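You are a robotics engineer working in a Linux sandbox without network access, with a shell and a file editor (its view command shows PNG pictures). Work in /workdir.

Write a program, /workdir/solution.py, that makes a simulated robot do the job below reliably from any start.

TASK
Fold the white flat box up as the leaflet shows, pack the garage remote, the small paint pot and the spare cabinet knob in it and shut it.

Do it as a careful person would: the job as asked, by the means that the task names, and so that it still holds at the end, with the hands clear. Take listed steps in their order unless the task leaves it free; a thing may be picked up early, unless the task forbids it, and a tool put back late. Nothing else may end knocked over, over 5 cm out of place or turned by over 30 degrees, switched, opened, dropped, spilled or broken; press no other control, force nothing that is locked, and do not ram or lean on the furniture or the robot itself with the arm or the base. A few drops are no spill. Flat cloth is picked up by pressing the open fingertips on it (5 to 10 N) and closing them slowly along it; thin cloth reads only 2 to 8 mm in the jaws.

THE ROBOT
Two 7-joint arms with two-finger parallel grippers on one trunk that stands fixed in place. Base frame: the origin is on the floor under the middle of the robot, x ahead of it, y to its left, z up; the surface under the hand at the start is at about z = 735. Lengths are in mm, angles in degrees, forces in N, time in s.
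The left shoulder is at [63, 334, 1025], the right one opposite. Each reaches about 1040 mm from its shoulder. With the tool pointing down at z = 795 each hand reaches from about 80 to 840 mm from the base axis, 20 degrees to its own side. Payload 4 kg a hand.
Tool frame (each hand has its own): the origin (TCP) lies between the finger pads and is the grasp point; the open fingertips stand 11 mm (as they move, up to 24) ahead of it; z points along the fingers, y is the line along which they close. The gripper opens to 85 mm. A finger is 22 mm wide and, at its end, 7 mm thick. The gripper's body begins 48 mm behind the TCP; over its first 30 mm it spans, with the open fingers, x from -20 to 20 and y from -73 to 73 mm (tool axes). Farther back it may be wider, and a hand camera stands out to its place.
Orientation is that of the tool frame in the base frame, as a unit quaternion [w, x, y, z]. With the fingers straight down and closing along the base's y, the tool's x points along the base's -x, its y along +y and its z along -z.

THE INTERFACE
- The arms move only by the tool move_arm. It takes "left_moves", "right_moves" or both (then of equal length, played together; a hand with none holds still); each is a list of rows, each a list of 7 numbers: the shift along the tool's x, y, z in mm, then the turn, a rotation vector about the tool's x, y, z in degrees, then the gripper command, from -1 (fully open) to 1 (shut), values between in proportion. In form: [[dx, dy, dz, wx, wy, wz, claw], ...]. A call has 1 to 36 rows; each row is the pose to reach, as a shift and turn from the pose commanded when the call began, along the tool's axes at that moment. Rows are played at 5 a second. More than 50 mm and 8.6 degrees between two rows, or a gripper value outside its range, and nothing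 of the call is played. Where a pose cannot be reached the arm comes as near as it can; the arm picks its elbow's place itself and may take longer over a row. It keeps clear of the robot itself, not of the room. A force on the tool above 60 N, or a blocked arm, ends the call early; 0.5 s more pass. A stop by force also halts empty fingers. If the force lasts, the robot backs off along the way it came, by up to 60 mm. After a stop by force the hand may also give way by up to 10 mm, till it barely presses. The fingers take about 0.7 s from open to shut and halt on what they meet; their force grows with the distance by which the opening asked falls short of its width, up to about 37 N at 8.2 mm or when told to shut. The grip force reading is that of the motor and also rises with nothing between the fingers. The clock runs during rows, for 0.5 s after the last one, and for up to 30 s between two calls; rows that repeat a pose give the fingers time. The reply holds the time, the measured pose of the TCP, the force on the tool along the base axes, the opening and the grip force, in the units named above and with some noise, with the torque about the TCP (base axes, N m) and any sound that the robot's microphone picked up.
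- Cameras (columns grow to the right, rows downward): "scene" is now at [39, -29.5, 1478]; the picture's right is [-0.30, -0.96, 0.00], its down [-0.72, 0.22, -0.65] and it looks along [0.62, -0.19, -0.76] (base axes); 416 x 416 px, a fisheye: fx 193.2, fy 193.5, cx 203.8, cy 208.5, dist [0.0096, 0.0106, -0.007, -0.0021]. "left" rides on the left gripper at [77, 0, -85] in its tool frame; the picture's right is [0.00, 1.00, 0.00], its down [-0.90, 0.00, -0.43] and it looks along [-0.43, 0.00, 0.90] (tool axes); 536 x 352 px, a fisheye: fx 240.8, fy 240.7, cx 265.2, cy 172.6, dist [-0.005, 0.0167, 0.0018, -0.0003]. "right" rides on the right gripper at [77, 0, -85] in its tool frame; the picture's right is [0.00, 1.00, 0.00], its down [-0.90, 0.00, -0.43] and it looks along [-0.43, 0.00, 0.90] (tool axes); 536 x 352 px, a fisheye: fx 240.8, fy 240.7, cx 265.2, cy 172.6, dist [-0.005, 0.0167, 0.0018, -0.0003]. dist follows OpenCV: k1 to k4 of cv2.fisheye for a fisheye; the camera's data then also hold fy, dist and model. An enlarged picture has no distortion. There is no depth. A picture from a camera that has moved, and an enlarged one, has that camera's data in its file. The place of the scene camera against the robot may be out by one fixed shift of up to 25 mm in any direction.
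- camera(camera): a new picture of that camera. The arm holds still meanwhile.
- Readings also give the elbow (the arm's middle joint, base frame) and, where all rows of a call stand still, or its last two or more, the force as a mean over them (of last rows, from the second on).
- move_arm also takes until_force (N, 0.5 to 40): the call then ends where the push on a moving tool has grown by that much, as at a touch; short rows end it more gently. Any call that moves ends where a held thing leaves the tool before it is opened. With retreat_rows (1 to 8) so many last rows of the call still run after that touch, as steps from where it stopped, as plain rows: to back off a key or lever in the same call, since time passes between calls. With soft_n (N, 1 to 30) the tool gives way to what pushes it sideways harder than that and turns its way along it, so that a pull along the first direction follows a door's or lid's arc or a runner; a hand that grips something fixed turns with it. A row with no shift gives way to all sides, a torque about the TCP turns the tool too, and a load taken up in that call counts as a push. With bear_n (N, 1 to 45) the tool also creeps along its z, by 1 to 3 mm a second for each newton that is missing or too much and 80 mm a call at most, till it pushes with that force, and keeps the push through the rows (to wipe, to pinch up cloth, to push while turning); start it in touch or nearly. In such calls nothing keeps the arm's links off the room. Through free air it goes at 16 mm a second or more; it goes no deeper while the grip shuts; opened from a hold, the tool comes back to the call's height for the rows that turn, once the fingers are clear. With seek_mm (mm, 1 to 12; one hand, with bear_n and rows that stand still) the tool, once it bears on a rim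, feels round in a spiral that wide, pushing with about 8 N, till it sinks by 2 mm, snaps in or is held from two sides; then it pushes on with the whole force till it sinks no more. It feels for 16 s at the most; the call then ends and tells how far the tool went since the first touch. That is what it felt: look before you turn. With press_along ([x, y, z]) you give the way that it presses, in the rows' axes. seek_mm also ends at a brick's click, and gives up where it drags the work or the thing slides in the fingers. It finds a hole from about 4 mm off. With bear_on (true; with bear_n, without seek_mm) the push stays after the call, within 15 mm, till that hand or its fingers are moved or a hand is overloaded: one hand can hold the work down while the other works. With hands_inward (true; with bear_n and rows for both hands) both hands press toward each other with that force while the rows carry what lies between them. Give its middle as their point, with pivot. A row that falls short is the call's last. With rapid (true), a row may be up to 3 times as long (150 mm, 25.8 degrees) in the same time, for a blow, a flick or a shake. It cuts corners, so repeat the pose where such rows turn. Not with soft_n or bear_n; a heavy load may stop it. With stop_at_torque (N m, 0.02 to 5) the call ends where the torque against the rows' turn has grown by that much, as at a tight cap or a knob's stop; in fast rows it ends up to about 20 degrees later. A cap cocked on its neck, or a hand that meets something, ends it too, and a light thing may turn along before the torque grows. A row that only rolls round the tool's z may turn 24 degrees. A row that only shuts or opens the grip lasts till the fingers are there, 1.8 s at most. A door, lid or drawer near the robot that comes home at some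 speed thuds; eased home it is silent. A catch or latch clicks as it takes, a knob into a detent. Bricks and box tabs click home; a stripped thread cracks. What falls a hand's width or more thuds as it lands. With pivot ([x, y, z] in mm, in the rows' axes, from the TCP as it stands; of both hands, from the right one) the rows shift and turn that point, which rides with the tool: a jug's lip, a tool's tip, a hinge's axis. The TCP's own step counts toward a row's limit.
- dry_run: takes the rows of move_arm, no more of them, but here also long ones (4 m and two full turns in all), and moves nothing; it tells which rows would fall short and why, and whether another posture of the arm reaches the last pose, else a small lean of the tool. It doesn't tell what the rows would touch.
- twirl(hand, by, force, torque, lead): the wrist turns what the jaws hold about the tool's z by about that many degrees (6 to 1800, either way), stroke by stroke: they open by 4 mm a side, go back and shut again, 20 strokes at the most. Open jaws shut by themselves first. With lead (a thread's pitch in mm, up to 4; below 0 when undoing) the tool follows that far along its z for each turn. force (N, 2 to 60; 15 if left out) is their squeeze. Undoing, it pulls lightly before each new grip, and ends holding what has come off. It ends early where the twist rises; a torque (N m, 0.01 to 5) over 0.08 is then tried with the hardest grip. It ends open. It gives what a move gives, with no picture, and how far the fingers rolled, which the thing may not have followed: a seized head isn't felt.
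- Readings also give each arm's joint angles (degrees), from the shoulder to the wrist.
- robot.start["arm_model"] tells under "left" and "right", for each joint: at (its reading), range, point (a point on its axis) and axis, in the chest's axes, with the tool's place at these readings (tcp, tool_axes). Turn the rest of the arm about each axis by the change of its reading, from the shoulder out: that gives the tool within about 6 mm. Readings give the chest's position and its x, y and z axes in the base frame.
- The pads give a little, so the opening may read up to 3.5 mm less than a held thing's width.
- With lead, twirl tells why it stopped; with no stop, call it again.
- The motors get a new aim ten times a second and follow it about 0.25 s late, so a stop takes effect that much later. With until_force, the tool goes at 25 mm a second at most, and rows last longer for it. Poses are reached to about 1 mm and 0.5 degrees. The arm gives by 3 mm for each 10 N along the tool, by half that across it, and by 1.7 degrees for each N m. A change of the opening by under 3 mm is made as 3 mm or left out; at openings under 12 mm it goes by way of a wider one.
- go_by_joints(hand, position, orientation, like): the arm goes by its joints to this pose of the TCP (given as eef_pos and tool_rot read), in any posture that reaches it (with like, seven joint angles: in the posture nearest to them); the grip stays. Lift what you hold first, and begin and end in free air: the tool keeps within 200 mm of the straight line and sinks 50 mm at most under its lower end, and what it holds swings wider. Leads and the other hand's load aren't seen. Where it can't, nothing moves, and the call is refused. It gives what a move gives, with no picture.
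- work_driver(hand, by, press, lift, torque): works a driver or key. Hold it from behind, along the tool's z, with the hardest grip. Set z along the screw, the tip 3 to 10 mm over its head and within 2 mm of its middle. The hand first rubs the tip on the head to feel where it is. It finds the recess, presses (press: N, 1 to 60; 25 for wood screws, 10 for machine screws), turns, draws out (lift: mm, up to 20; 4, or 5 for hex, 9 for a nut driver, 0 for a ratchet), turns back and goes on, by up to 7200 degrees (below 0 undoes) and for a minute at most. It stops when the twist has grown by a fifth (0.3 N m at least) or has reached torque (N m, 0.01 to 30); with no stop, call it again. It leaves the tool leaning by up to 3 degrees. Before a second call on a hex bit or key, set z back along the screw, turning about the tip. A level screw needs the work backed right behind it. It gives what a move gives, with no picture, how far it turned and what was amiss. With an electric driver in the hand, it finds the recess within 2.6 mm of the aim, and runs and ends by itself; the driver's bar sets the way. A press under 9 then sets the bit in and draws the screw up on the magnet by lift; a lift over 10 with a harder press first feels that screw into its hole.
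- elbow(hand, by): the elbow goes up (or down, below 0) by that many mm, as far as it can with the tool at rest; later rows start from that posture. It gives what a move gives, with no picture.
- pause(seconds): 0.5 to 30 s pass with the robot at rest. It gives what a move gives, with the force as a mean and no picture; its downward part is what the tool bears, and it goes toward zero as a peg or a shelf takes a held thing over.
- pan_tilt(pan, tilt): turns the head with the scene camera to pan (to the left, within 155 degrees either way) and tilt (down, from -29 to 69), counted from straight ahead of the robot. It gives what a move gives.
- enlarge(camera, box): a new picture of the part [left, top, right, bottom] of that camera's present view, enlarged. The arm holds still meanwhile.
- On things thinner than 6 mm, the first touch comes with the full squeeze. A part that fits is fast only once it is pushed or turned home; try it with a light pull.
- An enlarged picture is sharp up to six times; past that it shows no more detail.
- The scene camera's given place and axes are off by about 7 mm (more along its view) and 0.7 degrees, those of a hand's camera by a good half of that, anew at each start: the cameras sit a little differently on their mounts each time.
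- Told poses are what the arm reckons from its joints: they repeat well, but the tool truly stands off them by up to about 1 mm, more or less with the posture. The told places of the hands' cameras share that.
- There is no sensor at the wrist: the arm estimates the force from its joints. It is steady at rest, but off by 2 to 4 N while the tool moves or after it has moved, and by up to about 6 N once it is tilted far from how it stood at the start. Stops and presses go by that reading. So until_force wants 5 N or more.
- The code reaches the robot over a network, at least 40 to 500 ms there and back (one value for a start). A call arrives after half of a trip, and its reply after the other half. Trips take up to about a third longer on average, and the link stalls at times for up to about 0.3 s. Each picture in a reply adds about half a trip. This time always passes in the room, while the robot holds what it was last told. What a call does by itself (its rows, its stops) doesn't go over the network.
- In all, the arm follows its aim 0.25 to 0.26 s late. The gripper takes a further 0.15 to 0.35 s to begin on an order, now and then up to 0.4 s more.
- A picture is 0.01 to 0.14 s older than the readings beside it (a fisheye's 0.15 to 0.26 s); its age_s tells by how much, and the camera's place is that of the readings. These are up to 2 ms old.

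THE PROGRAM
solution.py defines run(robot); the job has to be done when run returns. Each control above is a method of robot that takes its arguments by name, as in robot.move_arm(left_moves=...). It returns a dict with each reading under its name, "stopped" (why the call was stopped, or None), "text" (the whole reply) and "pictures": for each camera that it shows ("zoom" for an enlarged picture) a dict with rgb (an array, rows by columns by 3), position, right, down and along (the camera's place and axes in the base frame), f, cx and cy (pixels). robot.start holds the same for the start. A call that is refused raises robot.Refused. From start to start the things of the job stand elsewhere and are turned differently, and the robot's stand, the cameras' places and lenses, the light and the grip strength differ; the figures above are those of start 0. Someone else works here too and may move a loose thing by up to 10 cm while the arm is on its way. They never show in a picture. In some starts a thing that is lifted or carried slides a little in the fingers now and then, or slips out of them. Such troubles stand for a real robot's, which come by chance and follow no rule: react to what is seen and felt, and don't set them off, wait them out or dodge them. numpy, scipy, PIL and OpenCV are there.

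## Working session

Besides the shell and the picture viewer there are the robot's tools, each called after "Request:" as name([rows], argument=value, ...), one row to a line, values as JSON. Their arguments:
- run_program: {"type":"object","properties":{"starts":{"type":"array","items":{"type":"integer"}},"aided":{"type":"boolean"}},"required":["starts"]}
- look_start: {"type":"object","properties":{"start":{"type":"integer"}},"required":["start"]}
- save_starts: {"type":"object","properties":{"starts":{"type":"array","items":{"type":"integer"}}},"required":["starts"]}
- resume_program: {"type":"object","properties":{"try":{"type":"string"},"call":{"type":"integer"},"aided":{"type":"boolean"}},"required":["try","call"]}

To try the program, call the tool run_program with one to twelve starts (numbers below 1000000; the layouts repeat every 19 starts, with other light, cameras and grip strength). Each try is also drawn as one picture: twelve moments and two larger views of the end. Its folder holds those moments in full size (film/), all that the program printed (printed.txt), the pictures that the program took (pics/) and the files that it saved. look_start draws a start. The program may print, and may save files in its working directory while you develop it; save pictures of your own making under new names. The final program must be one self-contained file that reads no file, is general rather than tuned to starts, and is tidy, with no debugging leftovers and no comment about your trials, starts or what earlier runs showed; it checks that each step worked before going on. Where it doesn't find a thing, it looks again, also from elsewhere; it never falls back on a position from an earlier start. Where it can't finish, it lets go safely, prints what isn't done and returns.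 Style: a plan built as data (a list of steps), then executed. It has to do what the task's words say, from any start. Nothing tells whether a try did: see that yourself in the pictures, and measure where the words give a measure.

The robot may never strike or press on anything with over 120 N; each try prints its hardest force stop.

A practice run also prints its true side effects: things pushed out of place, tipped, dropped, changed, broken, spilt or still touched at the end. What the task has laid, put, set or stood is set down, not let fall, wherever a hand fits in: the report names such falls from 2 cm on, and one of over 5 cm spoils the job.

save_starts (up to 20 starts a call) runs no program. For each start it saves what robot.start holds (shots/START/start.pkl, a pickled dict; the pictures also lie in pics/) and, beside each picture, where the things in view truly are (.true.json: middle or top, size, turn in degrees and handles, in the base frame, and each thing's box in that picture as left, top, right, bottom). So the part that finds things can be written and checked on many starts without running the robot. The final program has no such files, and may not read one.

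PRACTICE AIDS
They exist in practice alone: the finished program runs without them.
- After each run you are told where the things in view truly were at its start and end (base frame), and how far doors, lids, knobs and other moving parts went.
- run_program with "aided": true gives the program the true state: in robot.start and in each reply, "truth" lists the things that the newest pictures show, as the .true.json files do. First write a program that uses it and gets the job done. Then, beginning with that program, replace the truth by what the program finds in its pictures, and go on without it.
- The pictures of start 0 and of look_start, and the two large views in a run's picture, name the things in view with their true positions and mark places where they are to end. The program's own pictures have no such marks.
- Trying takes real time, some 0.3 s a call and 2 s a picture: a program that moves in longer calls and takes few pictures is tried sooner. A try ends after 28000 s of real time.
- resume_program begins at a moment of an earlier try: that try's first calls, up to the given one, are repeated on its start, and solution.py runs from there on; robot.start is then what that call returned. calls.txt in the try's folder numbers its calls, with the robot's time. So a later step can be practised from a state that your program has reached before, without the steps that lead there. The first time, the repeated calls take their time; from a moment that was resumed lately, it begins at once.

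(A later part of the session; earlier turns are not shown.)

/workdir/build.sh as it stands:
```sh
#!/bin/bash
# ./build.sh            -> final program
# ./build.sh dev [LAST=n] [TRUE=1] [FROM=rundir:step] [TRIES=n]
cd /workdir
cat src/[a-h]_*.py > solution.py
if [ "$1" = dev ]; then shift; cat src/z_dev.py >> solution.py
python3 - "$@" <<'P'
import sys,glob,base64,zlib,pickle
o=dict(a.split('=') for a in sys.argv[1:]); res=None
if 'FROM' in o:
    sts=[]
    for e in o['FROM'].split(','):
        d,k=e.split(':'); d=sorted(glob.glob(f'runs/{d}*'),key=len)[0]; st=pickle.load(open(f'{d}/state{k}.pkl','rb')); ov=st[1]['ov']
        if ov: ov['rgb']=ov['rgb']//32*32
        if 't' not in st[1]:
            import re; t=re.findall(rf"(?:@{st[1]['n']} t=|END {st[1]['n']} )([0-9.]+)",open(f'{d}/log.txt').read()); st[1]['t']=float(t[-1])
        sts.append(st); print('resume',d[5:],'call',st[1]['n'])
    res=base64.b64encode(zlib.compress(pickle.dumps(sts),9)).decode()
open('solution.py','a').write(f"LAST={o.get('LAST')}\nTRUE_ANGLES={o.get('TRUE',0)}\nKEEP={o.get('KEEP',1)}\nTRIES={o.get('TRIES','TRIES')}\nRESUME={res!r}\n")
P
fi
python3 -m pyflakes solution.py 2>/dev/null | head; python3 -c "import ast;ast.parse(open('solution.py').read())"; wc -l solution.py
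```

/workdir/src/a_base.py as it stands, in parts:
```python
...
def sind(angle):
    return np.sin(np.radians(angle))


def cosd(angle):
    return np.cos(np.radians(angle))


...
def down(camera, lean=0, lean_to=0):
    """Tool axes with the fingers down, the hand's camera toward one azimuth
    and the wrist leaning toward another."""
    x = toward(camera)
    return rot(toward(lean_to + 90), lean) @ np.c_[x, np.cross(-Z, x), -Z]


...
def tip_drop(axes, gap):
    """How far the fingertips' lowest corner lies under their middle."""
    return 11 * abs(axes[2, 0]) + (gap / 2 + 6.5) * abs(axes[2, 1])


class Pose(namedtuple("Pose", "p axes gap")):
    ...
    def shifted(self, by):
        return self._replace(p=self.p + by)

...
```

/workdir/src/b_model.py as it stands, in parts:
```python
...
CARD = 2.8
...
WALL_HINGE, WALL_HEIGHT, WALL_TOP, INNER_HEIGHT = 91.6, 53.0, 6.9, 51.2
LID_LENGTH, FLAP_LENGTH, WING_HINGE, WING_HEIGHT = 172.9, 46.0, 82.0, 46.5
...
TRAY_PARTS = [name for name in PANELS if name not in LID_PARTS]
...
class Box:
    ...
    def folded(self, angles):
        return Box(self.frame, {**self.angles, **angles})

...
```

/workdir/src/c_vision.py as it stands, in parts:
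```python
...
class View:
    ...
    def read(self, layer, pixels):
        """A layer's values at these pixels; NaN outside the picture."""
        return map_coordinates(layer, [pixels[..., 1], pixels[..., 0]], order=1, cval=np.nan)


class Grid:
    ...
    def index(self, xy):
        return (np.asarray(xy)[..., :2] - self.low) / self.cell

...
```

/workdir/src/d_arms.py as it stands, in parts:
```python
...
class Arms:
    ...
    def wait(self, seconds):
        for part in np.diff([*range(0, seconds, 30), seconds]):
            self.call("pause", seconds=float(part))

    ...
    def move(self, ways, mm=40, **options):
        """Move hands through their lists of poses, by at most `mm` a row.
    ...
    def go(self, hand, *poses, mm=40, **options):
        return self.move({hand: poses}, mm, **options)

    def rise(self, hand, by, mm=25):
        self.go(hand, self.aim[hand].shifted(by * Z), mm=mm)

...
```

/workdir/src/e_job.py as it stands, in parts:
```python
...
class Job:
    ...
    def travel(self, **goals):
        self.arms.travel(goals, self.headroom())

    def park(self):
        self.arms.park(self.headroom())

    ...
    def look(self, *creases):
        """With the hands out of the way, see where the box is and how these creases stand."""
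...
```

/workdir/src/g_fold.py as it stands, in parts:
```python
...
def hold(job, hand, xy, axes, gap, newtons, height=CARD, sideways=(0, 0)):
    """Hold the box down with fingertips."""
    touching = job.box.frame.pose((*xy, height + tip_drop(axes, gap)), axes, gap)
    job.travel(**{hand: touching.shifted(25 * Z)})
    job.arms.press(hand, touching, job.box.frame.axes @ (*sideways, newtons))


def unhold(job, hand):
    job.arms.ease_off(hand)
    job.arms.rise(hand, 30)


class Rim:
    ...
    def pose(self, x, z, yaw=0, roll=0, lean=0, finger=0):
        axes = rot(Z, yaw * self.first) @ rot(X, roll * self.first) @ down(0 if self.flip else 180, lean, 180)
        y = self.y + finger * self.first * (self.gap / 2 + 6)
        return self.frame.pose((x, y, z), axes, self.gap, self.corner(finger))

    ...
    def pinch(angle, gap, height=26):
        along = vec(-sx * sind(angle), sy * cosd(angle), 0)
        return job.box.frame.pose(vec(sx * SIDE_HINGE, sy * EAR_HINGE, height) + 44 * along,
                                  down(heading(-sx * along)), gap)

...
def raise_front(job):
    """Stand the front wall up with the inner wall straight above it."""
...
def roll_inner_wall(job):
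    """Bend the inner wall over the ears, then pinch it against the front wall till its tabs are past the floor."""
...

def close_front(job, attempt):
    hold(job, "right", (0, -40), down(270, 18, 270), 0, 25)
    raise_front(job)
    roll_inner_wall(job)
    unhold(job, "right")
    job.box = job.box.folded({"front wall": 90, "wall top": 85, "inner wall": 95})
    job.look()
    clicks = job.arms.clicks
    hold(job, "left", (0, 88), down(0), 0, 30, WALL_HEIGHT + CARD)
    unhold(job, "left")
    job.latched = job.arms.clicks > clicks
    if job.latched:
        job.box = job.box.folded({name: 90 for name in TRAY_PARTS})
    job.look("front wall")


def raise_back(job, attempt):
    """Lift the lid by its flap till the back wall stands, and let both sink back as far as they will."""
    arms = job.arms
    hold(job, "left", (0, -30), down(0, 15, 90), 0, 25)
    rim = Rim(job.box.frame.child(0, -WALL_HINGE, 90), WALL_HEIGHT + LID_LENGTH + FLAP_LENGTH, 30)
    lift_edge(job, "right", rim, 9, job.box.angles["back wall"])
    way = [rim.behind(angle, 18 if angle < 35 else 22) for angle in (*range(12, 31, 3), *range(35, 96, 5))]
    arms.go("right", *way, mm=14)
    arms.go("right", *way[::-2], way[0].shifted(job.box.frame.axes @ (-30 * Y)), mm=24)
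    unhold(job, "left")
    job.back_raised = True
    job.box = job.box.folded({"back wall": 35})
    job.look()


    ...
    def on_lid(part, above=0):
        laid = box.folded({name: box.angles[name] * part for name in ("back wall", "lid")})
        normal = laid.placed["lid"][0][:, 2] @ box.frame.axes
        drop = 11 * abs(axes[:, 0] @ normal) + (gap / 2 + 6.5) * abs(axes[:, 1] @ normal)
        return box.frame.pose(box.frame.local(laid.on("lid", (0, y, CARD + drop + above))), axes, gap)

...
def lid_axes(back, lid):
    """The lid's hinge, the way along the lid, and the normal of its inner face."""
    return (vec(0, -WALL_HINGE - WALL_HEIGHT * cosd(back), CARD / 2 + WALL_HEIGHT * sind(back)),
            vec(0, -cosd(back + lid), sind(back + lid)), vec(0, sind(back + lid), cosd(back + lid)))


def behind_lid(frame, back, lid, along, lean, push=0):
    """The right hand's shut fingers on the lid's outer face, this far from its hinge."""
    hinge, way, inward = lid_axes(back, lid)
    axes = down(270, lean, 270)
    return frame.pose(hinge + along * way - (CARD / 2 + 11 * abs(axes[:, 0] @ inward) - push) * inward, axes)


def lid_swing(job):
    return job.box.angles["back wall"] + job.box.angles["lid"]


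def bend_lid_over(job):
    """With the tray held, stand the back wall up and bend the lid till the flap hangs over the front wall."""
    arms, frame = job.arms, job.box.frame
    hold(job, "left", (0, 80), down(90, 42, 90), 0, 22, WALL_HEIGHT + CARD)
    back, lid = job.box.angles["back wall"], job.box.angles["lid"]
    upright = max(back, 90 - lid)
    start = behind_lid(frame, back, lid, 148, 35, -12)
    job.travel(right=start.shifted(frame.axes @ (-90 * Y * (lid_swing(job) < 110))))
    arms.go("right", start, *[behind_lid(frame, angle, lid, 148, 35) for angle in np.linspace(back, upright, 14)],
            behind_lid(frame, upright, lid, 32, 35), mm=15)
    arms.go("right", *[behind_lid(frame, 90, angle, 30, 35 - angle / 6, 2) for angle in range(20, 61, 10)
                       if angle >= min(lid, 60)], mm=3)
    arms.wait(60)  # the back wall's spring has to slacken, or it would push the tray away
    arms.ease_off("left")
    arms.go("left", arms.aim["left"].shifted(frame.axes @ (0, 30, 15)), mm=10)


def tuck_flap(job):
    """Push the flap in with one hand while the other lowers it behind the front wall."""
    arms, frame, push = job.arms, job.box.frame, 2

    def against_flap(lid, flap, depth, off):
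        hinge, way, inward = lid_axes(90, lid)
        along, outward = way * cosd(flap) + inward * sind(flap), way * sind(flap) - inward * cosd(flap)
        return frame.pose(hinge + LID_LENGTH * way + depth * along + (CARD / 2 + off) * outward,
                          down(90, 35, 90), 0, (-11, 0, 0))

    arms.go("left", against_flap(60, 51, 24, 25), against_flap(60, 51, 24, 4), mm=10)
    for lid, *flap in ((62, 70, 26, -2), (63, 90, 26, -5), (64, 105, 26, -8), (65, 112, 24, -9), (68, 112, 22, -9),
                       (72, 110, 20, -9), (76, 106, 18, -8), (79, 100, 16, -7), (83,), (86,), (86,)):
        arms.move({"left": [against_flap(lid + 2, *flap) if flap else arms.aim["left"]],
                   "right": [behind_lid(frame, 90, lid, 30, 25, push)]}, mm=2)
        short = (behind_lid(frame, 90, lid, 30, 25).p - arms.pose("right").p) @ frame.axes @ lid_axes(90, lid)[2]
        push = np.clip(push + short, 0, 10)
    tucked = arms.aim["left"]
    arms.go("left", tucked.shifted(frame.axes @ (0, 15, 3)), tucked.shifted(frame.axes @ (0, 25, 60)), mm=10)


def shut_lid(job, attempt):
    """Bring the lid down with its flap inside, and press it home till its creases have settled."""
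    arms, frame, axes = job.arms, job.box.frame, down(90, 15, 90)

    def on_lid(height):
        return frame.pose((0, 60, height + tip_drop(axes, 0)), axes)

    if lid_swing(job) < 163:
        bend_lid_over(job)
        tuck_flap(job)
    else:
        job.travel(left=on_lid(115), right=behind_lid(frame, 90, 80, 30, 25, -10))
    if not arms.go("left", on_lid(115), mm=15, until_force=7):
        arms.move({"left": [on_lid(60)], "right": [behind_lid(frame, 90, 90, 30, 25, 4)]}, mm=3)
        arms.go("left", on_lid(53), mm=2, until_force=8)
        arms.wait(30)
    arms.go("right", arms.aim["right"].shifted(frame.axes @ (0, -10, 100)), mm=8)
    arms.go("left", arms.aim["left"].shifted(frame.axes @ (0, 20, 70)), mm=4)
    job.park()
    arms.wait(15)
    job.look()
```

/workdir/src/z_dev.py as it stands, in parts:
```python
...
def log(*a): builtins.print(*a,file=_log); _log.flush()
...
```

```bash
cd /workdir && for s in 2 8 7 9 17; do echo == $s; sed -n '/STEP 17/,/LOOK/p' runs/039_start$s/log.txt | grep -E 'tuck_flap|bend_lid_over' | head -16 | sed 's/shut_lid\.//; s/ g0//g; s/remote.*//' | cut -c1-170; done
```

```text
== 2
  [403] bend_lid_over R(0.2,-109.6,158.7) F(0,-1,0) Lid=24
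  [404] bend_lid_over R(-0.2,-109.5,85.9) F(0,-1,0) BW=76 Lid=22
  [405] bend_lid_over R(0.1,-66.8,70.6) F(-0,-2,1) BW=90 Lid=60
  [406] bend_lid_over.wait L(0.7,79.5,62.5) F(1,-2,22)
  [407] bend_lid_over.wait L(0.8,79.6,62.5) F(1,-2,23)
  [408] bend_lid_over.ease_off L(0.7,80.1,64.0) F(2,-3,1)
  [409] bend_lid_over L(1.2,110.3,79.7) F(1,-1,2)
  [410] tuck_flap L(0.4,92.2,131.1) F(2,2,1) Lid=53 Fl=39
  [411] tuck_flap L(0.7,91.1,105.5) F(3,1,1) R(0.9,-66.3,72.3) F(-2,-3,7) Lid=56 Fl=57
  [412] tuck_flap L(0.3,83.0,96.1) F(3,3,0) R(1.3,-66.1,72.5) F(-4,-7,13) Fl=75
  [413] tuck_flap L(0.5,74.8,90.9) F(2,3,1) R(1.9,-64.8,73.1) F(-4,-9,19) Lid=54 Fl=90 box(445,74,736 y-180 t0) 
  [414] tuck_flap L(0.9,71.2,89.9) F(3,4,1) R(2.9,-63.2,73.4) F(-6,-10,26) Fl=97 pot(490,69,751 y-118 t0)
  [415] tuck_flap L(0.7,73.1,84.5) F(4,3,1) R(2.9,-62.1,72.2) F(-6,-9,26)
  [416] tuck_flap L(0.6,75.3,74.5) F(3,2,1) R(3.1,-60.9,70.6) F(-4,-6,23) Lid=58 Fl=99
  [417] tuck_flap L(0.5,79.5,65.4) F(2,1,2) R(3.1,-59.5,68.6) F(-3,-3,21) Lid=62 Fl=96 box(446,77,736 y-179 t0)
  [418] tuck_flap L(0.7,81.4,60.5) F(4,-2,3) R(3.0,-59.2,67.6) F(-2,-2,21) Lid=64
== 8
  [397] bend_lid_over R(0.0,-107.8,158.5) F(1,-3,-1) Lid=20
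  [398] bend_lid_over R(-0.2,-108.4,85.6) F(-2,-1,2) BW=79 Lid=17
  [399] bend_lid_over R(0.4,-66.3,70.3) F(-1,-3,3) BW=90 Lid=61
  [400] bend_lid_over.wait L(0.3,78.6,63.3) F(-5,-1,24)
  [401] bend_lid_over.wait L(0.4,78.8,63.3) F(-5,-2,24)
  [402] bend_lid_over.ease_off L(0.3,78.5,65.8) F(-2,-2,1)
  [403] bend_lid_over L(0.8,108.3,80.2) F(-3,-2,-1)
  [404] tuck_flap L(0.3,91.8,132.0) F(-0,3,-1) Lid=53 Fl=39
  [405] tuck_flap L(-0.2,90.7,105.7) F(-2,3,-0) R(1.0,-66.9,72.7) F(-4,-5,8) Lid=56 Fl=54
  [406] tuck_flap L(0.5,82.6,96.0) F(-1,5,-2) R(1.3,-66.9,72.9) F(-5,-8,14) Fl=72
  [407] tuck_flap L(0.2,74.4,91.5) F(-1,5,-4) R(2.9,-64.6,73.6) F(-6,-9,21) Lid=54 Fl=90 box(447,85,736 y179 t0) 
  [408] tuck_flap L(0.3,71.0,90.5) F(-1,5,-5) R(2.9,-64.5,73.7) F(-8,-14,28) Fl=94
  [409] tuck_flap L(0.5,72.5,84.8) F(-2,5,-5) R(3.1,-63.6,72.7) F(-8,-11,26)
  [410] tuck_flap L(0.7,75.4,74.9) F(-1,3,-5) R(3.1,-62.1,70.9) F(-5,-9,25) Lid=58 Fl=96
  [411] tuck_flap L(0.5,79.4,65.8) F(-0,2,-4) R(3.0,-60.7,69.0) F(-4,-6,22) Lid=62 Fl=94
  [412] tuck_flap L(0.5,80.4,61.9) F(-1,-1,4) R(3.1,-60.5,68.3) F(-5,-5,23)
== 7
  [422] bend_lid_over R(-1.2,-107.8,157.9) F(1,0,-1) Lid=20
  [423] bend_lid_over R(-1.1,-108.8,85.7) F(1,-1,0) BW=78 Lid=18
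  [424] bend_lid_over R(-0.8,-66.1,69.8) F(1,-1,2) BW=91 Lid=61
  [425] bend_lid_over.wait L(0.1,79.4,62.7) F(-0,1,22)
  [426] bend_lid_over.wait L(0.2,79.4,62.7) F(-0,1,22)
  [427] bend_lid_over.ease_off L(0.2,79.3,64.9) F(1,1,-1)
  [428] bend_lid_over L(-0.5,110.1,80.3) F(0,0,-1)
  [429] tuck_flap L(-0.6,92.3,131.0) F(1,3,-1) Lid=54 Fl=34
  [430] tuck_flap L(-0.5,91.8,105.2) F(1,2,-1) R(-0.0,-66.9,71.8) F(-1,-2,6) Lid=57 Fl=45
  [431] tuck_flap L(0.1,83.5,95.5) F(0,5,-1) R(0.4,-66.9,72.4) F(-1,-6,12) Fl=66
  [432] tuck_flap L(0.1,75.7,90.7) F(2,6,-0) R(1.1,-66.2,72.9) F(-3,-11,21) Lid=54 Fl=81
  [433] tuck_flap L(0.6,72.7,90.0) F(2,7,-1) R(2.3,-64.4,73.5) F(-5,-12,26) Fl=88 box(448,78,736 y-180 t0) 
  [434] tuck_flap L(0.7,73.7,84.6) F(2,6,-1) R(2.3,-63.7,72.4) F(-4,-9,26) Fl=90
  [435] tuck_flap L(0.7,76.8,75.1) F(2,4,0) R(2.3,-62.2,70.8) F(-3,-7,25) Lid=58
  [436] tuck_flap L(0.8,81.0,65.2) F(2,4,-1) R(2.6,-61.2,68.6) F(-2,-4,22) Lid=62 Fl=88
  [437] tuck_flap L(0.5,82.8,61.8) F(2,1,2) R(2.6,-60.5,67.9) F(-2,-3,23) Fl=86
== 9
  [475] bend_lid_over R(-0.6,-110.4,157.4) F(-1,-3,-0) Lid=32
  [476] bend_lid_over R(-0.6,-111.1,85.5) F(-0,-3,0) BW=71 Lid=29
  [477] bend_lid_over R(-0.1,-67.1,70.5) F(1,-4,-0) BW=91 Lid=59
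  [478] bend_lid_over.wait L(-0.7,79.3,61.7) F(0,-1,23)
  [479] bend_lid_over.wait L(-0.7,79.3,61.7) F(0,-1,23)
  [480] bend_lid_over.ease_off L(-1.0,80.3,63.1) F(0,-1,0)
  [481] bend_lid_over L(-0.9,109.6,78.3) F(1,-2,0)
  [482] tuck_flap L(-0.3,92.6,130.7) F(0,0,2) Lid=54 Fl=34
  [483] tuck_flap L(-0.6,91.5,105.0) F(1,1,2) R(0.4,-67.1,71.6) F(-1,-5,4) Lid=56 Fl=51
  [484] tuck_flap L(-0.1,83.5,94.9) F(2,3,1) R(0.6,-66.9,72.0) F(-3,-9,12) Fl=70
  [485] tuck_flap L(-0.2,75.4,89.7) F(0,4,-0) R(1.8,-65.2,72.5) F(-4,-10,18) Lid=54 Fl=86 box(431,72,736 y-180 t0) 
  [486] tuck_flap L(-0.2,72.3,88.9) F(1,4,0) R(2.0,-65.1,72.6) F(-6,-14,25) Fl=91
  [487] tuck_flap L(-0.0,74.0,83.1) F(2,4,1) R(1.9,-64.0,71.6) F(-5,-12,25) Nb=97 Fb=97
  [488] tuck_flap L(0.1,76.9,74.1) F(1,3,2) R(2.2,-62.8,70.0) F(-4,-10,24) Lid=58
  [489] tuck_flap L(0.1,81.1,64.9) F(1,2,2) R(2.3,-61.4,68.3) F(-3,-7,22) Lid=62
  [490] tuck_flap L(-0.1,82.6,61.5) F(2,-0,6) R(2.3,-61.3,67.5) F(-3,-6,23) Fl=89
== 17
  [511] bend_lid_over R(0.3,-107.4,158.2) F(-1,2,-1) Lid=20
  [512] bend_lid_over R(-0.8,-107.6,86.1) F(-2,2,2) BW=80 Lid=17
  [513] bend_lid_over R(0.5,-66.4,70.3) F(0,1,3) BW=90 Lid=60
  [514] bend_lid_over.wait L(0.4,78.6,62.9) F(2,-2,26)
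  [515] bend_lid_over.wait L(0.5,78.6,62.9) F(2,-2,26)
  [516] bend_lid_over.ease_off L(0.5,77.9,64.8) F(3,-2,2)
  [517] bend_lid_over L(0.3,108.2,79.8) F(3,-2,1)
  [518] tuck_flap L(0.1,92.0,132.2) F(2,2,2) Lid=54 Fl=36
  [519] tuck_flap L(-0.1,90.8,105.4) F(2,-1,3) R(0.9,-66.9,72.0) F(-2,-2,7) Lid=57 Fl=48
  [520] tuck_flap L(0.3,82.4,95.5) F(3,2,2) R(1.0,-67.2,72.6) F(-3,-6,14) Fl=68
  [521] tuck_flap L(0.9,75.4,90.9) F(4,4,2) R(1.9,-65.4,73.1) F(-5,-9,23) Lid=54 Fl=83 box(419,72,736 y-179 t0) 
  [522] tuck_flap L(0.8,71.6,89.5) F(2,4,1) R(2.0,-65.4,73.3) F(-6,-13,29) Nb=94 Fl=88
  [523] tuck_flap L(0.8,73.7,83.9) F(4,4,-0) R(2.2,-64.5,72.3) F(-6,-11,27) Nb=98 Fb=98
  [524] tuck_flap L(0.7,76.1,74.4) F(4,2,1) R(2.5,-63.0,70.6) F(-5,-8,27) Lid=58 Fl=90
  [525] tuck_flap L(0.7,79.9,65.4) F(5,2,3) R(2.3,-61.9,68.5) F(-5,-5,25) Lid=62 Fl=88
  [526] tuck_flap L(0.7,80.9,62.2) F(5,-2,7) R(2.4,-61.7,67.8) F(-4,-4,25)
```

```bash
cd /workdir && sed -n '/STEP 9/,$p' runs/039_start0/log.txt | sed 's/ g0//g' | cut -c1-190 | head -64; grep -n "overflow" -B1 -A1 runs/039_start0/printed.txt | head
```

```text
STEP 9 raise the front wall and roll the inner wall home @272 t=700.0
  [273] travel.travel R(0.1,-39.0,31.0) F(0,-0,1)
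  [274] hold.press R(0.0,-40.3,10.3) F(-1,-0,1)
  [275] hold.press R(-0.3,-39.8,5.7) F(-0,-1,6)
  [276] hold.press R(-0.2,-39.8,5.3) F(-5,-5,24)
  [277] hold.press R(-0.2,-39.8,5.4) F(-0,1,22)
  [278] hold.press R(-0.2,-39.8,5.3) F(-1,0,24)
  [279] travel.travel L(1.1,223.8,24.7) g31 F(0,1,-2)
  [280] raise_front.lift_edge L(0.9,223.2,4.5) g31 F(0,2,0)
  [281] raise_front.lift_edge L(1.2,219.6,-0.3) g21 F(-1,2,8)
  [282] raise_front.lift_edge L(1.6,215.4,-0.2) g30 F(1,6,6)
  [283] raise_front.lift_edge L(1.6,215.3,-0.2) g30 F(0,10,6)
  [284] raise_front.lift_edge L(0.2,214.2,5.1) g30 F(-0,9,-0) FW=3 WT=2 IW=2
  [285] raise_front.lift_edge L(0.8,206.1,20.7) g30 F(-0,9,-0) FW=8 WT=8 IW=7
  [286] close_front.raise_front L(0.2,133.3,93.4) g30 F(-0,2,-1) FW=67
  [287] close_front.raise_front L(0.5,124.7,92.2) F(-1,2,-1) FW=75 WT=5 IW=5
  [288] close_front.raise_front L(0.0,100.4,95.4) F(-0,3,-1) FW=88
  [289] close_front.roll_inner_wall L(0.3,86.5,91.6) F(0,4,1) FW=91 WT=12 IW=10
  [290] close_front.roll_inner_wall L(0.7,72.8,75.8) F(0,3,4) WT=37 IW=13
  [291] close_front.roll_inner_wall L(0.9,66.3,64.5) F(0,1,5) WT=62
  [292] close_front.roll_inner_wall L(0.9,65.3,53.5) F(-1,-0,8) Ns=89 Fs=89 Ff=95 FW=89 WT=86
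  [293] close_front.roll_inner_wall L(-0.2,84.9,61.6) g54 F(0,-0,2) Ns=86 Fs=87 Ff=93 FW=87 WT=78 IW=8
  [294] close_front.roll_inner_wall L(-0.0,72.2,42.1) g46 F(-1,1,4) Ns=91 Fs=91 Nf=95 Ff=95 FW=91 WT=94 IW=14
  [295] close_front.roll_inner_wall L(0.6,73.6,27.3) g41 F(1,0,4) Nf=93 Ff=93 WT=98 IW=33
  [296] close_front.roll_inner_wall L(0.5,76.9,16.6) g33 F(1,1,4) IW=48
  [297] close_front.roll_inner_wall L(0.2,80.9,15.2) g25 F(-0,0,4) Nf=91 IW=60
  [298] close_front.roll_inner_wall L(0.3,89.2,16.6) g9 F(-0,2,3) Ns=89 Fs=88 Ff=90 WT=72 IW=108
  [299] close_front.roll_inner_wall L(-0.3,88.5,96.6) g30 F(0,1,-2) WT=80 IW=99 ## heard: click, click
  [300] unhold.ease_off R(0.1,-39.7,6.5) F(1,1,0)
  [301] unhold.rise R(0.0,-39.5,37.1) F(1,1,2)
  [302] park.travel L(-56.7,391.8,303.2) g46 F(-0,1,-1) R(-57.7,-527.6,302.9) g46 F(-1,1,-0)
LOOK [304] at(437.7,68.5,0.3) err(-0.3,-0.5,0.3)
  [305] travel.travel L(-0.4,87.8,80.5) F(-0,1,-1)
  [306] hold.press L(0.1,87.4,59.6) F(-0,2,-0)
  [307] hold.press L(0.2,87.5,56.4) F(-2,2,6)
  [308] hold.press L(0.4,86.3,55.0) F(-6,3,29) WT=89 IW=90
  [309] hold.press L(0.4,86.3,54.9) F(-1,1,28)
  [310] unhold.ease_off L(0.3,86.2,56.0) F(-0,2,-0)
  [311] unhold.rise L(-0.3,86.7,87.4) F(-0,0,-1)
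  [312] park.travel L(-55.9,392.2,302.9) g46 F(1,0,-0)
LOOK [314] at(437.7,68.0,0.3) err(-0.3,-1.0,0.3) FW=89.0/90
  [315] travel.travel R(0.5,-39.3,31.5) F(-0,1,2)
  [316] hold.press R(0.1,-39.7,9.7) F(0,0,2)
  [317] hold.press R(0.1,-39.7,5.4) F(-1,-1,8)
  [318] hold.press R(0.2,-39.7,5.2) F(-3,-2,22)
  [319] hold.press R(0.2,-39.6,5.1) F(-1,-1,25)
  [320] travel.travel L(1.1,223.4,24.4) g30 F(0,1,-1)
  [321] raise_front.lift_edge L(1.5,223.6,4.1) g30 F(1,1,-0)
  [322] raise_front.lift_edge L(-0.7,222.9,3.9) g30 F(1,2,-1)
  [323] raise_front.lift_edge L(-0.2,201.1,19.7) g30 F(0,1,-1)
  [324] close_front.raise_front L(1.1,132.6,93.1) g30 F(0,1,-1)
  [325] close_front.raise_front L(0.9,124.9,92.1) F(-0,2,-1)
  [326] close_front.raise_front L(0.6,100.4,95.0) F(1,1,-0)
  [327] close_front.roll_inner_wall L(0.3,86.2,91.2) F(1,2,-1)
  [328] close_front.roll_inner_wall L(0.5,73.0,73.3) F(0,1,-0)
  [329] close_front.roll_inner_wall L(0.6,67.9,61.5) F(0,1,-1)
  [330] close_front.roll_inner_wall L(0.5,67.6,48.7) F(-0,1,-0)
  [331] close_front.roll_inner_wall L(1.1,85.6,61.1) g55 F(0,0,0)
  [332] close_front.roll_inner_wall L(0.3,73.1,39.9) g45 F(0,1,-0)
  [333] close_front.roll_inner_wall L(0.9,74.7,25.6) g41 F(0,0,-1)
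  [334] close_front.roll_inner_wall L(0.7,78.1,14.8) g32 F(0,-0,-0)
  [335] close_front.roll_inner_wall L(0.5,82.8,13.7) g22 F(-1,1,0)
  [336] close_front.roll_inner_wall L(0.7,89.4,15.0) g9 F(-0,2,-1)
  [337] close_front.roll_inner_wall L(0.7,88.3,96.8) g30 F(-0,1,-2)
1:solution.py:332: RuntimeWarning: overflow encountered in multiply
2-  return cv2.distanceTransform((mask == 0).astype(np.uint8), cv2.DIST_L2, 5) * self.cell
```

```bash
cd /workdir && for s in 1 11; do echo == $s; sed -n '/STEP 17/,$p' runs/038_start$s/log.txt | sed 's/shut_lid\.//; s/ g0//g; s/remote.*//' | cut -c1-150 | grep -vE 'hold.press|travel' | head -46; done
```

```text
== 1
STEP 17 shut the lid @443 t=1123.8
  [451] _run_code.shut_lid R(-0.3,-76.3,194.7) F(-2,-1,2) Lid=23
  [452] _run_code.shut_lid R(0.4,-94.4,83.2) F(-1,-4,3) BW=87 Lid=20
  [453] _run_code.shut_lid R(0.1,-69.1,70.5) F(0,-3,5) BW=90 Lid=58
  [454] ease_off L(0.1,92.9,54.3) F(-0,2,-1)
  [455] _run_code.shut_lid L(0.6,90.9,131.2) F(-2,0,0)
  [456] _run_code.shut_lid L(0.2,91.2,106.1) F(-1,3,2) R(0.3,-67.6,68.0) F(-2,-1,2) BW=88 Lid=67 Fl=65
  [457] _run_code.shut_lid L(0.3,81.9,96.4) F(-1,4,2) R(0.4,-67.4,67.9) F(-2,-3,4) BW=86 Lid=70 Fl=90
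  [458] _run_code.shut_lid L(0.3,74.3,91.8) F(0,5,2) R(0.4,-67.8,67.6) F(-2,-4,5) Fl=110
  [459] _run_code.shut_lid L(0.3,71.0,91.7) F(-0,6,0) R(0.4,-68.0,67.5) F(-2,-6,5) Fl=118
  [460] _run_code.shut_lid L(0.2,72.6,85.8) F(-0,5,3) R(0.4,-66.6,67.0) F(-2,-5,6) Lid=72 Fl=120
  [461] _run_code.shut_lid L(0.3,75.2,76.4) F(-2,5,2) R(0.4,-65.5,66.0) F(-3,-6,9) Lid=75
  [462] _run_code.shut_lid L(0.1,79.1,66.6) F(-1,5,1) R(0.3,-64.2,64.8) F(-3,-5,9) BW=89 Lid=78 Fl=117
  [463] _run_code.shut_lid L(0.4,83.1,60.3) F(-2,4,3) R(0.1,-63.3,64.0) F(-4,-5,11) Fl=109
  [464] _run_code.shut_lid L(0.3,107.3,110.2) F(-1,2,-1) Lid=90 Fl=90
  [465] _run_code.shut_lid L(1.0,59.5,118.3) F(-2,2,-1)
  [466] _run_code.shut_lid L(-0.4,60.0,77.6) F(-1,2,-1) R(0.5,-61.9,60.1) F(-3,-2,9)
  [467] _run_code.shut_lid L(-0.3,59.8,68.4) F(-2,1,1) R(0.7,-61.2,59.4) F(-3,-3,12) BW=91 Lid=92
  [468] _run_code.shut_lid L(-0.7,59.4,61.1) F(-1,1,0) R(0.7,-61.2,59.4) F(-4,-4,15)
  [469] _run_code.shut_lid L(0.6,59.7,57.8) F(-3,1,-0) R(0.7,-61.2,59.4) F(-4,-4,15)
  [470] wait R(1.0,-60.9,59.2) F(-3,-3,14)
  [471] _run_code.shut_lid R(0.0,-72.2,151.8) F(-3,-1,0) Ns=90 Fs=90 Lid=94 Fl=86
  [472] _run_code.shut_lid L(0.4,59.7,122.7) F(-1,2,-2) Nb=90 Fb=90 BW=88
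  [474] wait
LOOK [476] at(408.1,66.8,0.7) err(-0.9,0.8,-0.3) BW=52.0/88! Lid=90.0/94!
END 476 1249.2 Ns=90 Fs=90 Nf=90 Ff=90 Nb=90 Fb=90 FW=90 WT=88 IW=91 BW=88 Lid=94 Fl=86 Fw=92 Nw=92
== 11
STEP 17 shut the lid @451 t=1089.0
  [459] _run_code.shut_lid R(-0.5,-76.3,194.4) F(1,0,-2) Lid=30
  [460] _run_code.shut_lid R(-0.2,-94.8,83.3) F(3,-1,-2) BW=84 Lid=26
  [461] _run_code.shut_lid R(-0.6,-68.8,69.7) F(2,-2,1) BW=91 Lid=60
  [462] ease_off L(-0.5,92.9,54.7) F(0,-2,-2)
  [463] _run_code.shut_lid L(0.3,91.9,131.2) F(1,3,0) Lid=51 Fl=71
  [464] _run_code.shut_lid L(0.3,90.4,104.7) F(1,1,0) R(0.2,-68.6,71.2) F(-0,-1,5) Lid=57 Fl=87
  [465] _run_code.shut_lid L(-0.3,81.2,96.3) F(-1,2,0) R(0.3,-68.2,70.7) F(-0,-0,5) Fl=102
  [466] _run_code.shut_lid L(-0.0,72.8,91.6) F(0,2,-1) R(0.5,-67.9,69.9) F(-1,-0,7) Fl=114
  [467] _run_code.shut_lid L(-0.2,69.1,90.8) F(-0,3,-2) R(0.6,-67.6,69.9) F(-1,-2,7) Fl=119
  [468] _run_code.shut_lid L(0.1,71.1,85.3) F(-0,2,-1) R(0.6,-66.7,68.8) F(1,-1,7) Lid=61
  [469] _run_code.shut_lid L(0.0,74.3,76.1) F(-0,1,-0) R(0.7,-65.6,67.1) F(1,-1,8) Lid=64 Fl=117
  [470] _run_code.shut_lid L(-0.1,78.2,66.7) F(0,1,-1) R(0.7,-65.0,65.5) F(0,-1,11) Lid=68 Fl=114
  [471] _run_code.shut_lid L(-0.2,80.8,61.8) F(2,-0,3) R(0.8,-64.7,65.2) F(-0,-2,13) FW=89 Fl=112
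  [472] _run_code.shut_lid L(-0.5,109.5,108.2) F(-2,3,-5) Lid=61 Fl=60
  [473] _run_code.shut_lid L(-1.3,65.8,118.3) F(-2,13,0) BW=86 Lid=64 Fl=135 box(375,72,736 y-177 t0) 
  [474] _run_code.shut_lid L(1.4,66.6,80.8) F(-0,17,6) R(2.3,-70.4,64.8) F(-3,-14,23) Nb=89 Fb=89 Lid=74 Fl=129 box(375,72,740 y-177 t2) 
  [475] _run_code.shut_lid L(1.1,67.9,71.0) F(0,20,6) R(2.4,-72.5,63.8) F(-3,-18,24) Lid=79 Fl=125 Nw=90 box(375,71,745 y-177 t5) 
  [476] _run_code.shut_lid L(1.4,69.7,65.3) F(-2,24,10) R(2.5,-72.0,63.3) F(-2,-17,26) Lid=81
  [477] _run_code.shut_lid L(1.3,70.2,63.7) F(-2,26,12) R(2.8,-71.2,63.2) F(-3,-16,29)
  [478] wait L(2.6,67.3,62.5) F(0,21,8) R(4.6,-74.2,63.0) F(-1,-20,29) box(377,68,743 y-176 t4) 
  [479] _run_code.shut_lid R(0.1,-72.5,152.2) F(2,1,-2) Fw=90 box(376,59,743 y-177 t4) 
  [480] _run_code.shut_lid L(-0.2,59.1,122.9) F(0,-0,-2) BW=66 Lid=56 Fl=75 box(376,53,736 y-177 t0) 
  [482] wait
LOOK [489] at(375.5,53.0,3.1) err(-0.5,0.0,0.1) BW=52.5/66! Lid=0.0/49!
  [497] _run_code.shut_lid R(-0.1,9.8,146.9) F(2,-2,0) Lid=58
  [498] _run_code.shut_lid R(-0.2,-73.3,73.4) F(3,1,-0) BW=83 Lid=62
  [499] _run_code.shut_lid R(0.0,-69.2,69.2) F(4,0,-0) BW=85 Lid=69
  [500] ease_off L(-0.1,91.9,54.9) F(-1,-3,1)
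  [501] _run_code.shut_lid L(-0.4,90.5,130.7) F(-0,-1,1)
  [502] _run_code.shut_lid L(-0.4,90.5,105.8) F(-0,0,0) R(0.1,-67.5,68.4) F(3,1,2)
  [503] _run_code.shut_lid L(-0.1,81.7,96.7) F(0,3,2) R(0.1,-68.0,68.1) F(4,-1,1) Lid=71 Fl=89
  [504] _run_code.shut_lid L(0.2,73.3,92.4) F(1,3,0) R(0.2,-67.8,67.9) F(4,-2,2) Fl=113
  [505] _run_code.shut_lid L(-0.0,69.5,91.8) F(1,4,-1) R(0.2,-67.9,67.8) F(4,-2,2) Fl=123
  [506] _run_code.shut_lid L(0.1,71.3,86.5) F(0,1,-1) R(0.2,-66.8,67.0) F(3,-2,4) Lid=73
  [507] _run_code.shut_lid L(0.4,74.6,76.4) F(0,-0,-0) R(0.3,-65.2,66.0) F(3,-2,7) BW=87 Lid=76
  [508] _run_code.shut_lid L(0.1,78.5,66.5) F(0,0,1) R(0.2,-64.0,64.7) F(2,-1,10) Lid=78 Fl=119
  [509] _run_code.shut_lid L(0.2,80.6,61.8) F(2,-2,4) R(0.2,-63.2,64.1) F(1,-2,12) Fl=116
  [510] _run_code.shut_lid L(-0.2,106.9,110.1) F(-1,-1,-2) BW=89 Lid=91 Fl=89
  [511] _run_code.shut_lid L(0.2,59.3,118.2) F(-1,-0,1)
  [512] _run_code.shut_lid L(-0.6,59.1,78.6) F(-0,-1,0) R(0.0,-62.1,59.7) F(1,1,4)
  [513] _run_code.shut_lid L(-0.3,59.8,68.1) F(-1,-1,0) R(0.0,-61.7,58.9) F(1,1,7) Lid=93 Fl=87
  [514] _run_code.shut_lid L(-0.3,59.3,61.3) F(-1,-0,-1) R(0.1,-61.6,58.8) F(-1,-0,12) Nb=91 Fb=91
  [515] _run_code.shut_lid L(-0.5,59.3,58.1) F(-2,-0,-1) R(0.1,-61.6,58.8) F(-0,-0,12)
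  [516] wait R(0.9,-61.6,58.9) F(0,0,12)
  [517] _run_code.shut_lid R(0.0,-72.5,152.2) F(1,1,0) Ns=90
```

```bash
cd /workdir
python3 - <<'P'
import re
s=open('src/g_fold.py').read()
a=s.index('def tuck_flap(job):'); b=s.index('def shut_lid(job, attempt):')
new='''def on_lid(frame, lid, push):
    """The right hand near the lid's hinge, where it also keeps the tray from sliding back."""
    return behind_lid(frame, 90, lid, 30, 84 - lid, push)


def tuck_flap(job):
    """Push the flap in with one hand while the other lowers it behind the front wall."""
    arms, frame = job.arms, job.box.frame

    def against_flap(lid, flap, push):
        hinge, way, inward = lid_axes(90, lid)
        along, outward = way * cosd(flap) + inward * sind(flap), way * sind(flap) - inward * cosd(flap)
        return frame.pose(hinge + LID_LENGTH * way + 21 * along + (CARD / 2 - push) * outward,
                          down(90, 35, 90), 0, (-11, 0, 0))

    over = against_flap(60, 57, -28)
    arms.go("left", over.shifted(frame.axes @ (0, 45, -65)), over.shifted(frame.axes @ (0, 45, 0)), over, mm=15)
    arms.go("left", against_flap(60, 57, -4), mm=6)
    for lid, flap, left, right in ((61, 60, 2, 2), (62, 75, 4, 3), (63, 90, 6, 4), (64, 105, 7, 5), (67, 108, 7, 5),
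                                   (71, 108, 7, 5), (75, 108, 7, 5), (79, 106, 7, 6), (80, 98, 4, 8), (80, 92, 0, 9)):
        arms.move({"left": [against_flap(lid, flap, left)], "right": [on_lid(frame, lid, right)]}, mm=2)
    arms.go("left", arms.aim["left"].shifted(frame.axes @ (0, 50, 3)), mm=5)
    arms.rise("left", 60)


'''
s=s[:a]+new+s[b:]
a=s.index('def shut_lid(job, attempt):')
s=s[:a]+'''def shut_lid(job, attempt):
    """Bring the lid down with its flap inside, and press it home till its creases have settled."""
    arms, frame, axes = job.arms, job.box.frame, down(90, 15, 90)

    def on_front(height):
        return frame.pose((0, 60, height + tip_drop(axes, 0)), axes)

    if lid_swing(job) < 163:
        bend_lid_over(job)
        tuck_flap(job)
    else:
        job.travel(left=on_front(115), right=on_lid(frame, 80, -10))
    if not arms.go("left", on_front(115), mm=15, until_force=7):
        arms.move({"left": [on_front(60)], "right": [on_lid(frame, 90, 4)]}, mm=3)
        arms.go("left", on_front(53), mm=2, until_force=8)
        arms.wait(30)
    arms.go("right", arms.aim["right"].shifted(frame.axes @ (0, -10, 100)), mm=8)
    arms.go("left", arms.aim["left"].shifted(frame.axes @ (0, 20, 70)), mm=4)
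    job.park()
    arms.wait(15)
    job.look()
'''
s=s.replace('''    arms.go("left", arms.aim["left"].shifted(frame.axes @ (0, 30, 15)), mm=10)
''','''    arms.go("left", arms.aim["left"].shifted(frame.axes @ (0, 30, 10)), mm=10)
''')
old=s[s.index('def close_front(job, attempt):'):s.index('def raise_back(job, attempt):')]
new='''def close_front(job, attempt):
    """Raise the front wall, roll the inner wall in, and press on their top till the tabs have clicked home."""
    if job.box.angles["front wall"] < 80:
        hold(job, "right", (0, -40), down(270, 18, 270), 0, 25)
        raise_front(job)
        roll_inner_wall(job)
        unhold(job, "right")
        job.box = job.box.folded({"front wall": 90, "wall top": 85, "inner wall": 95})
        job.look()
    hold(job, "left", (0, 88), down(0), 0, 30 + 4 * attempt, WALL_HEIGHT + CARD)
    unhold(job, "left")
    job.latched = job.arms.clicks > 0
    if job.latched:
        job.box = job.box.folded({name: 90 for name in TRAY_PARTS})
    job.look("front wall")


'''
s=s.replace(old,new)
open('src/g_fold.py','w').write(s)
s=open('src/c_vision.py').read()
s=s.replace('''        return cv2.distanceTransform((mask == 0).astype(np.uint8), cv2.DIST_L2, 5) * self.cell''','''        return np.minimum(cv2.distanceTransform((mask == 0).astype(np.uint8), cv2.DIST_L2, 5), 1e4) * self.cell''')
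open('src/c_vision.py','w').write(s)
P
./build.sh dev TRIES=1 FROM=039_start3:17,039_start8:17; grep -h "heard" runs/039*/log.txt | sed 's/.*\] \([a-z_.]*\) .*heard/\1 heard/' | sort | uniq -c
```

```text
resume 039_start3 call 422
resume 039_start8 call 391
1660 solution.py
      1 close_front.roll_inner_wall heard: click, click
      7 hold.press heard: click, click
```

Request:
resume_program(try="039_start3", call=422, aided=true)

```text
start 3: the program ran to its end; ended at 1166 s after 36 calls; force stops 0; side effects: none; picture: runs/040_start3/film.png
truly, at the start (base frame, mm): white flat box middle [480.0, 173.0, 736.0], turned 153.0 degrees; garage remote middle [391.0, 456.0, 743.0], turned -10.0 degrees; white flat box inside top [479.0, 171.0, 738.0], turned 153.0 degrees; small paint pot middle [536.0, -186.0, 748.0], turned -127.0 degrees; spare cabinet knob middle [458.0, 462.0, 747.0], turned -18.0 degrees; white flat box lid middle [374.0, -33.0, 736.0], turned to 0.0 degrees (shut 90.0, open 0.0); white flat box back wall middle [426.0, 68.0, 736.0], turned to -0.0 degrees (shut 90.0, open 0.0); white flat box right lid wing middle [281.0, 11.0, 736.0], turned to 0.0 degrees (shut 90.0, open 0.0); white flat box left lid wing middle [464.0, -83.0, 736.0], turned to 0.0 degrees (shut 90.0, open 0.0); white flat box right back ear middle [326.0, 120.0, 736.0], turned to 0.0 degrees (shut 90.0, open 0.0); white flat box lid flap middle [325.0, -129.0, 736.0], turned to 0.0 degrees (shut 90.0, open 0.0); white flat box left back ear middle [527.0, 17.0, 736.0], turned to 0.0 degrees (shut 90.0, open 0.0); white flat box inner wall middle [561.0, 331.0, 736.0], turned to -0.0 degrees (shut 90.0, open 0.0); white flat box right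 side middle [379.0, 225.0, 736.0], turned to 0.0 degrees (shut 90.0, open 0.0); white flat box right front ear middle [433.0, 329.0, 736.0], turned to -0.0 degrees (shut 90.0, open 0.0); white flat box left side middle [581.0, 121.0, 736.0], turned to 0.0 degrees (shut 90.0, open 0.0)
truly, at the end (base frame, mm): white flat box middle [448.0, 72.0, 736.0], turned 178.0 degrees; garage remote middle [417.0, 49.0, 746.0], turned -92.0 degrees; white flat box inside top [448.0, 70.0, 738.0], turned 178.0 degrees; small paint pot middle [492.0, 62.0, 751.0], turned -174.0 degrees; spare cabinet knob middle [421.0, 113.0, 751.0], turned -92.0 degrees; white flat box lid flap middle [450.0, 127.0, 909.0], turned to 5.3 degrees (shut 90.0, open 0.0); white flat box wall top middle [451.0, 161.0, 790.0], turned to 89.3 degrees (shut 90.0, open 0.0); white flat box right front ear middle [393.0, 162.0, 763.0], turned to 89.6 degrees (shut 90.0, open 0.0); white flat box front wall middle [451.0, 164.0, 763.0], turned to 89.5 degrees (shut 90.0, open 0.0); white flat box inner wall middle [451.0, 157.0, 763.0], turned to 90.0 degrees (shut 90.0, open 0.0); white flat box left front ear middle [508.0, 158.0, 763.0], turned to 89.6 degrees (shut 90.0, open 0.0)
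truly, parts that move: white flat box lid turns from 90 (shut) to 0 (open) degrees: 0 at the start, 0 to 90.9 on the way, 73.8 at the end; white flat box back wall turns from 90 (shut) to 0 (open) degrees: -0 at the start, -0.7 to 90.6 on the way, 85.6 at the end; white flat box right lid wing turns from 90 (shut) to 0 (open) degrees: 0 at the start, 0 to 152.7 on the way, 91.2 at the end; white flat box left lid wing turns from 90 (shut) to 0 (open) degrees: 0 at the start, 0 to 153.5 on the way, 91.7 at the end; white flat box right back ear turns from 90 (shut) to 0 (open) degrees: 0 at the start, -16.8 to 157 on the way, 89.7 at the end; white flat box lid flap turns from 90 (shut) to 0 (open) degrees: 0 at the start, -15.2 to 113.6 on the way, 5.3 at the end; white flat box left back ear turns from 90 (shut) to 0 (open) degrees: 0 at the start, -14.6 to 157.1 on the way, 89.7 at the end; white flat box inner wall turns from 90 (shut) to 0 (open) degrees: -0 at the start, -0 to 108.4 on the way, 90 at the end
Not done: shut the lid
```

```bash
cd /workdir; cat > cl.sh <<'E'
#!/bin/bash
# closing log of a run
for d in runs/$1*; do echo == $d; sed -n "/STEP ${2:-17}/,\$p" $d/log.txt | sed 's/shut_lid\.//; s/_run_code\.//; s/ g0//g; s/remote.*//' | grep -vE 'hold.press' | cut -c1-160; done
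E
chmod +x cl.sh; ./cl.sh 040
```

```text
== runs/040_start3
STEP 17 shut the lid @422 t=0
  [423] travel.travel L(-0.7,79.5,88.0) F(-2,2,2) Ns=89 Fs=89 Nf=90 Ff=90 Nb=93 Fb=93 FW=90 WT=89 IW=90 BW=17 box(447,73,736 y178 t0) 
  [427] travel.travel R(-0.8,-376.2,57.3) F(-0,-3,2) Lid=7 Fl=57 Fw=92 Nw=91
  [428] bend_lid_over R(-0.9,-109.0,158.7) F(1,-4,4) Lid=26
  [429] bend_lid_over R(-1.0,-108.6,85.3) F(1,-4,3) BW=76 Lid=23
  [430] bend_lid_over R(-0.9,-66.1,69.3) F(-1,-4,4) BW=91 Lid=62
  [431] bend_lid_over.wait L(0.6,79.4,62.1) F(-2,1,23)
  [432] bend_lid_over.wait L(0.7,79.4,62.1) F(-2,1,23)
  [433] bend_lid_over.ease_off L(0.6,79.3,63.5) F(-1,-0,-0)
  [434] bend_lid_over L(1.4,109.5,74.8) F(-1,0,0)
  [435] tuck_flap L(0.6,98.1,151.6) F(-0,-1,-0)
  [436] tuck_flap L(-0.1,87.5,129.5) F(-1,-0,0)
  [437] tuck_flap L(0.2,86.3,120.9) F(-1,-0,0) R(-0.8,-64.7,69.1) F(-1,-2,2)
  [438] tuck_flap L(-0.4,81.9,112.6) F(0,1,2) R(-0.3,-64.7,67.7) F(0,-2,3) BW=88 Lid=69 Fl=60
  [439] tuck_flap L(1.1,78.6,106.7) F(-0,4,2) R(-0.8,-64.6,66.9) F(-1,-5,4) Nb=89 Fb=89 BW=86 Lid=74
  [440] tuck_flap L(0.1,71.3,102.4) F(-1,1,1) R(-1.0,-62.7,65.5) F(-0,-2,3) Lid=78 Fl=58
  [441] tuck_flap L(0.4,72.9,94.6) F(-0,1,-0) R(-0.9,-62.5,63.8) F(-0,-3,4) Lid=80
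  [442] tuck_flap L(0.3,75.6,83.3) F(-1,-0,-1) R(-1.0,-62.4,61.5) F(-0,-1,3) Lid=83
  [443] tuck_flap L(0.1,77.8,72.5) F(-1,-1,-0) R(-0.8,-61.4,59.5) F(0,-1,5) BW=88 Lid=86 Fl=52
  [444] tuck_flap L(0.1,79.8,65.4) F(-2,0,11) R(-0.9,-61.2,57.8) F(-0,-1,5) Lid=88 Fl=36
  [445] tuck_flap L(0.5,85.7,61.6) F(-1,2,9) R(-0.7,-59.7,57.5) F(-0,-1,9) BW=90 Fl=38
  [446] tuck_flap L(-0.7,92.5,57.7) F(-1,0,-1) R(-0.7,-59.0,57.3) F(-1,-1,11) Lid=86
  [447] tuck_flap L(0.2,142.6,60.7) F(-0,-2,0)
  [448] tuck_flap.rise L(0.4,142.0,121.0) F(0,0,0)
  [449] shut_lid L(-0.4,59.4,118.1) F(-2,-0,-0)
  [450] shut_lid L(0.2,59.2,64.4) F(-3,-1,3) R(-0.1,-59.5,57.9) F(-4,1,10) Lid=88 Fl=23
  [451] shut_lid L(0.2,58.8,60.9) F(-3,-2,9) Lid=90 Fl=0
  [452] wait L(0.2,58.7,59.6) F(-2,-3,7) R(-0.1,-60.3,56.6) F(-2,-0,9) Fl=-15
  [453] shut_lid R(-0.5,-70.6,152.8) F(0,-0,2)
  [454] shut_lid L(0.1,79.8,125.8) F(-1,-1,-1) BW=86 Lid=74 Fl=5
  [455] park.travel L(-79.7,384.2,304.1) g46 F(-0,0,-1) R(-47.8,-534.1,303.0) g46 F(1,0,2)
  [456] wait
LOOK [458] at(447.7,72.4,-2.0) err(-0.3,0.4,0.0) BW=82.8/86? Lid=58.5/74?
PRINT Not done: shut the lid
```

```bash
cd /workdir && python3 - <<'P'
s=open('src/g_fold.py').read()
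a=s.index('def tuck_flap(job):'); b=s.index('def shut_lid(job, attempt):')
new='''def tuck_flap(job):
    """Push the flap in with one hand while the other lowers it behind the front wall."""
    arms, frame = job.arms, job.box.frame

    def corner_at(y, z):
        return frame.pose((0, y, z), down(90, 25, 90), 0, (-11, 0, 0))

    arms.go("left", corner_at(135, 80), corner_at(135, 135), corner_at(104, 135), mm=15)
    for y, z in ((84, 117), (77, 109), (70, 102), (63, 95)):
        arms.go("left", corner_at(y, z), mm=3)
    for y, z, lid, push in ((66, 80, 67, 2), (70, 65, 73, 2), (70, 65, 79, 5), (82, 65, 79, 6)):
        arms.move({"left": [corner_at(y, z)], "right": [on_lid(frame, lid, push)]}, mm=2)
    arms.go("left", corner_at(135, 68), corner_at(135, 125), mm=8)


'''
s=s[:a]+new+s[b:]
open('src/g_fold.py','w').write(s)
P
./build.sh dev TRIES=1 FROM=039_start3:17; head -3 runs/040_start3/calls.txt; tail -2 runs/040_start3/calls.txt
```

```text
resume 039_start3 call 422
1655 solution.py
1 1.3 s pan_tilt
2 7.2 s move_arm
3 8.7 s move_arm
457 1165.7 s enlarge
458 1165.9 s enlarge
```

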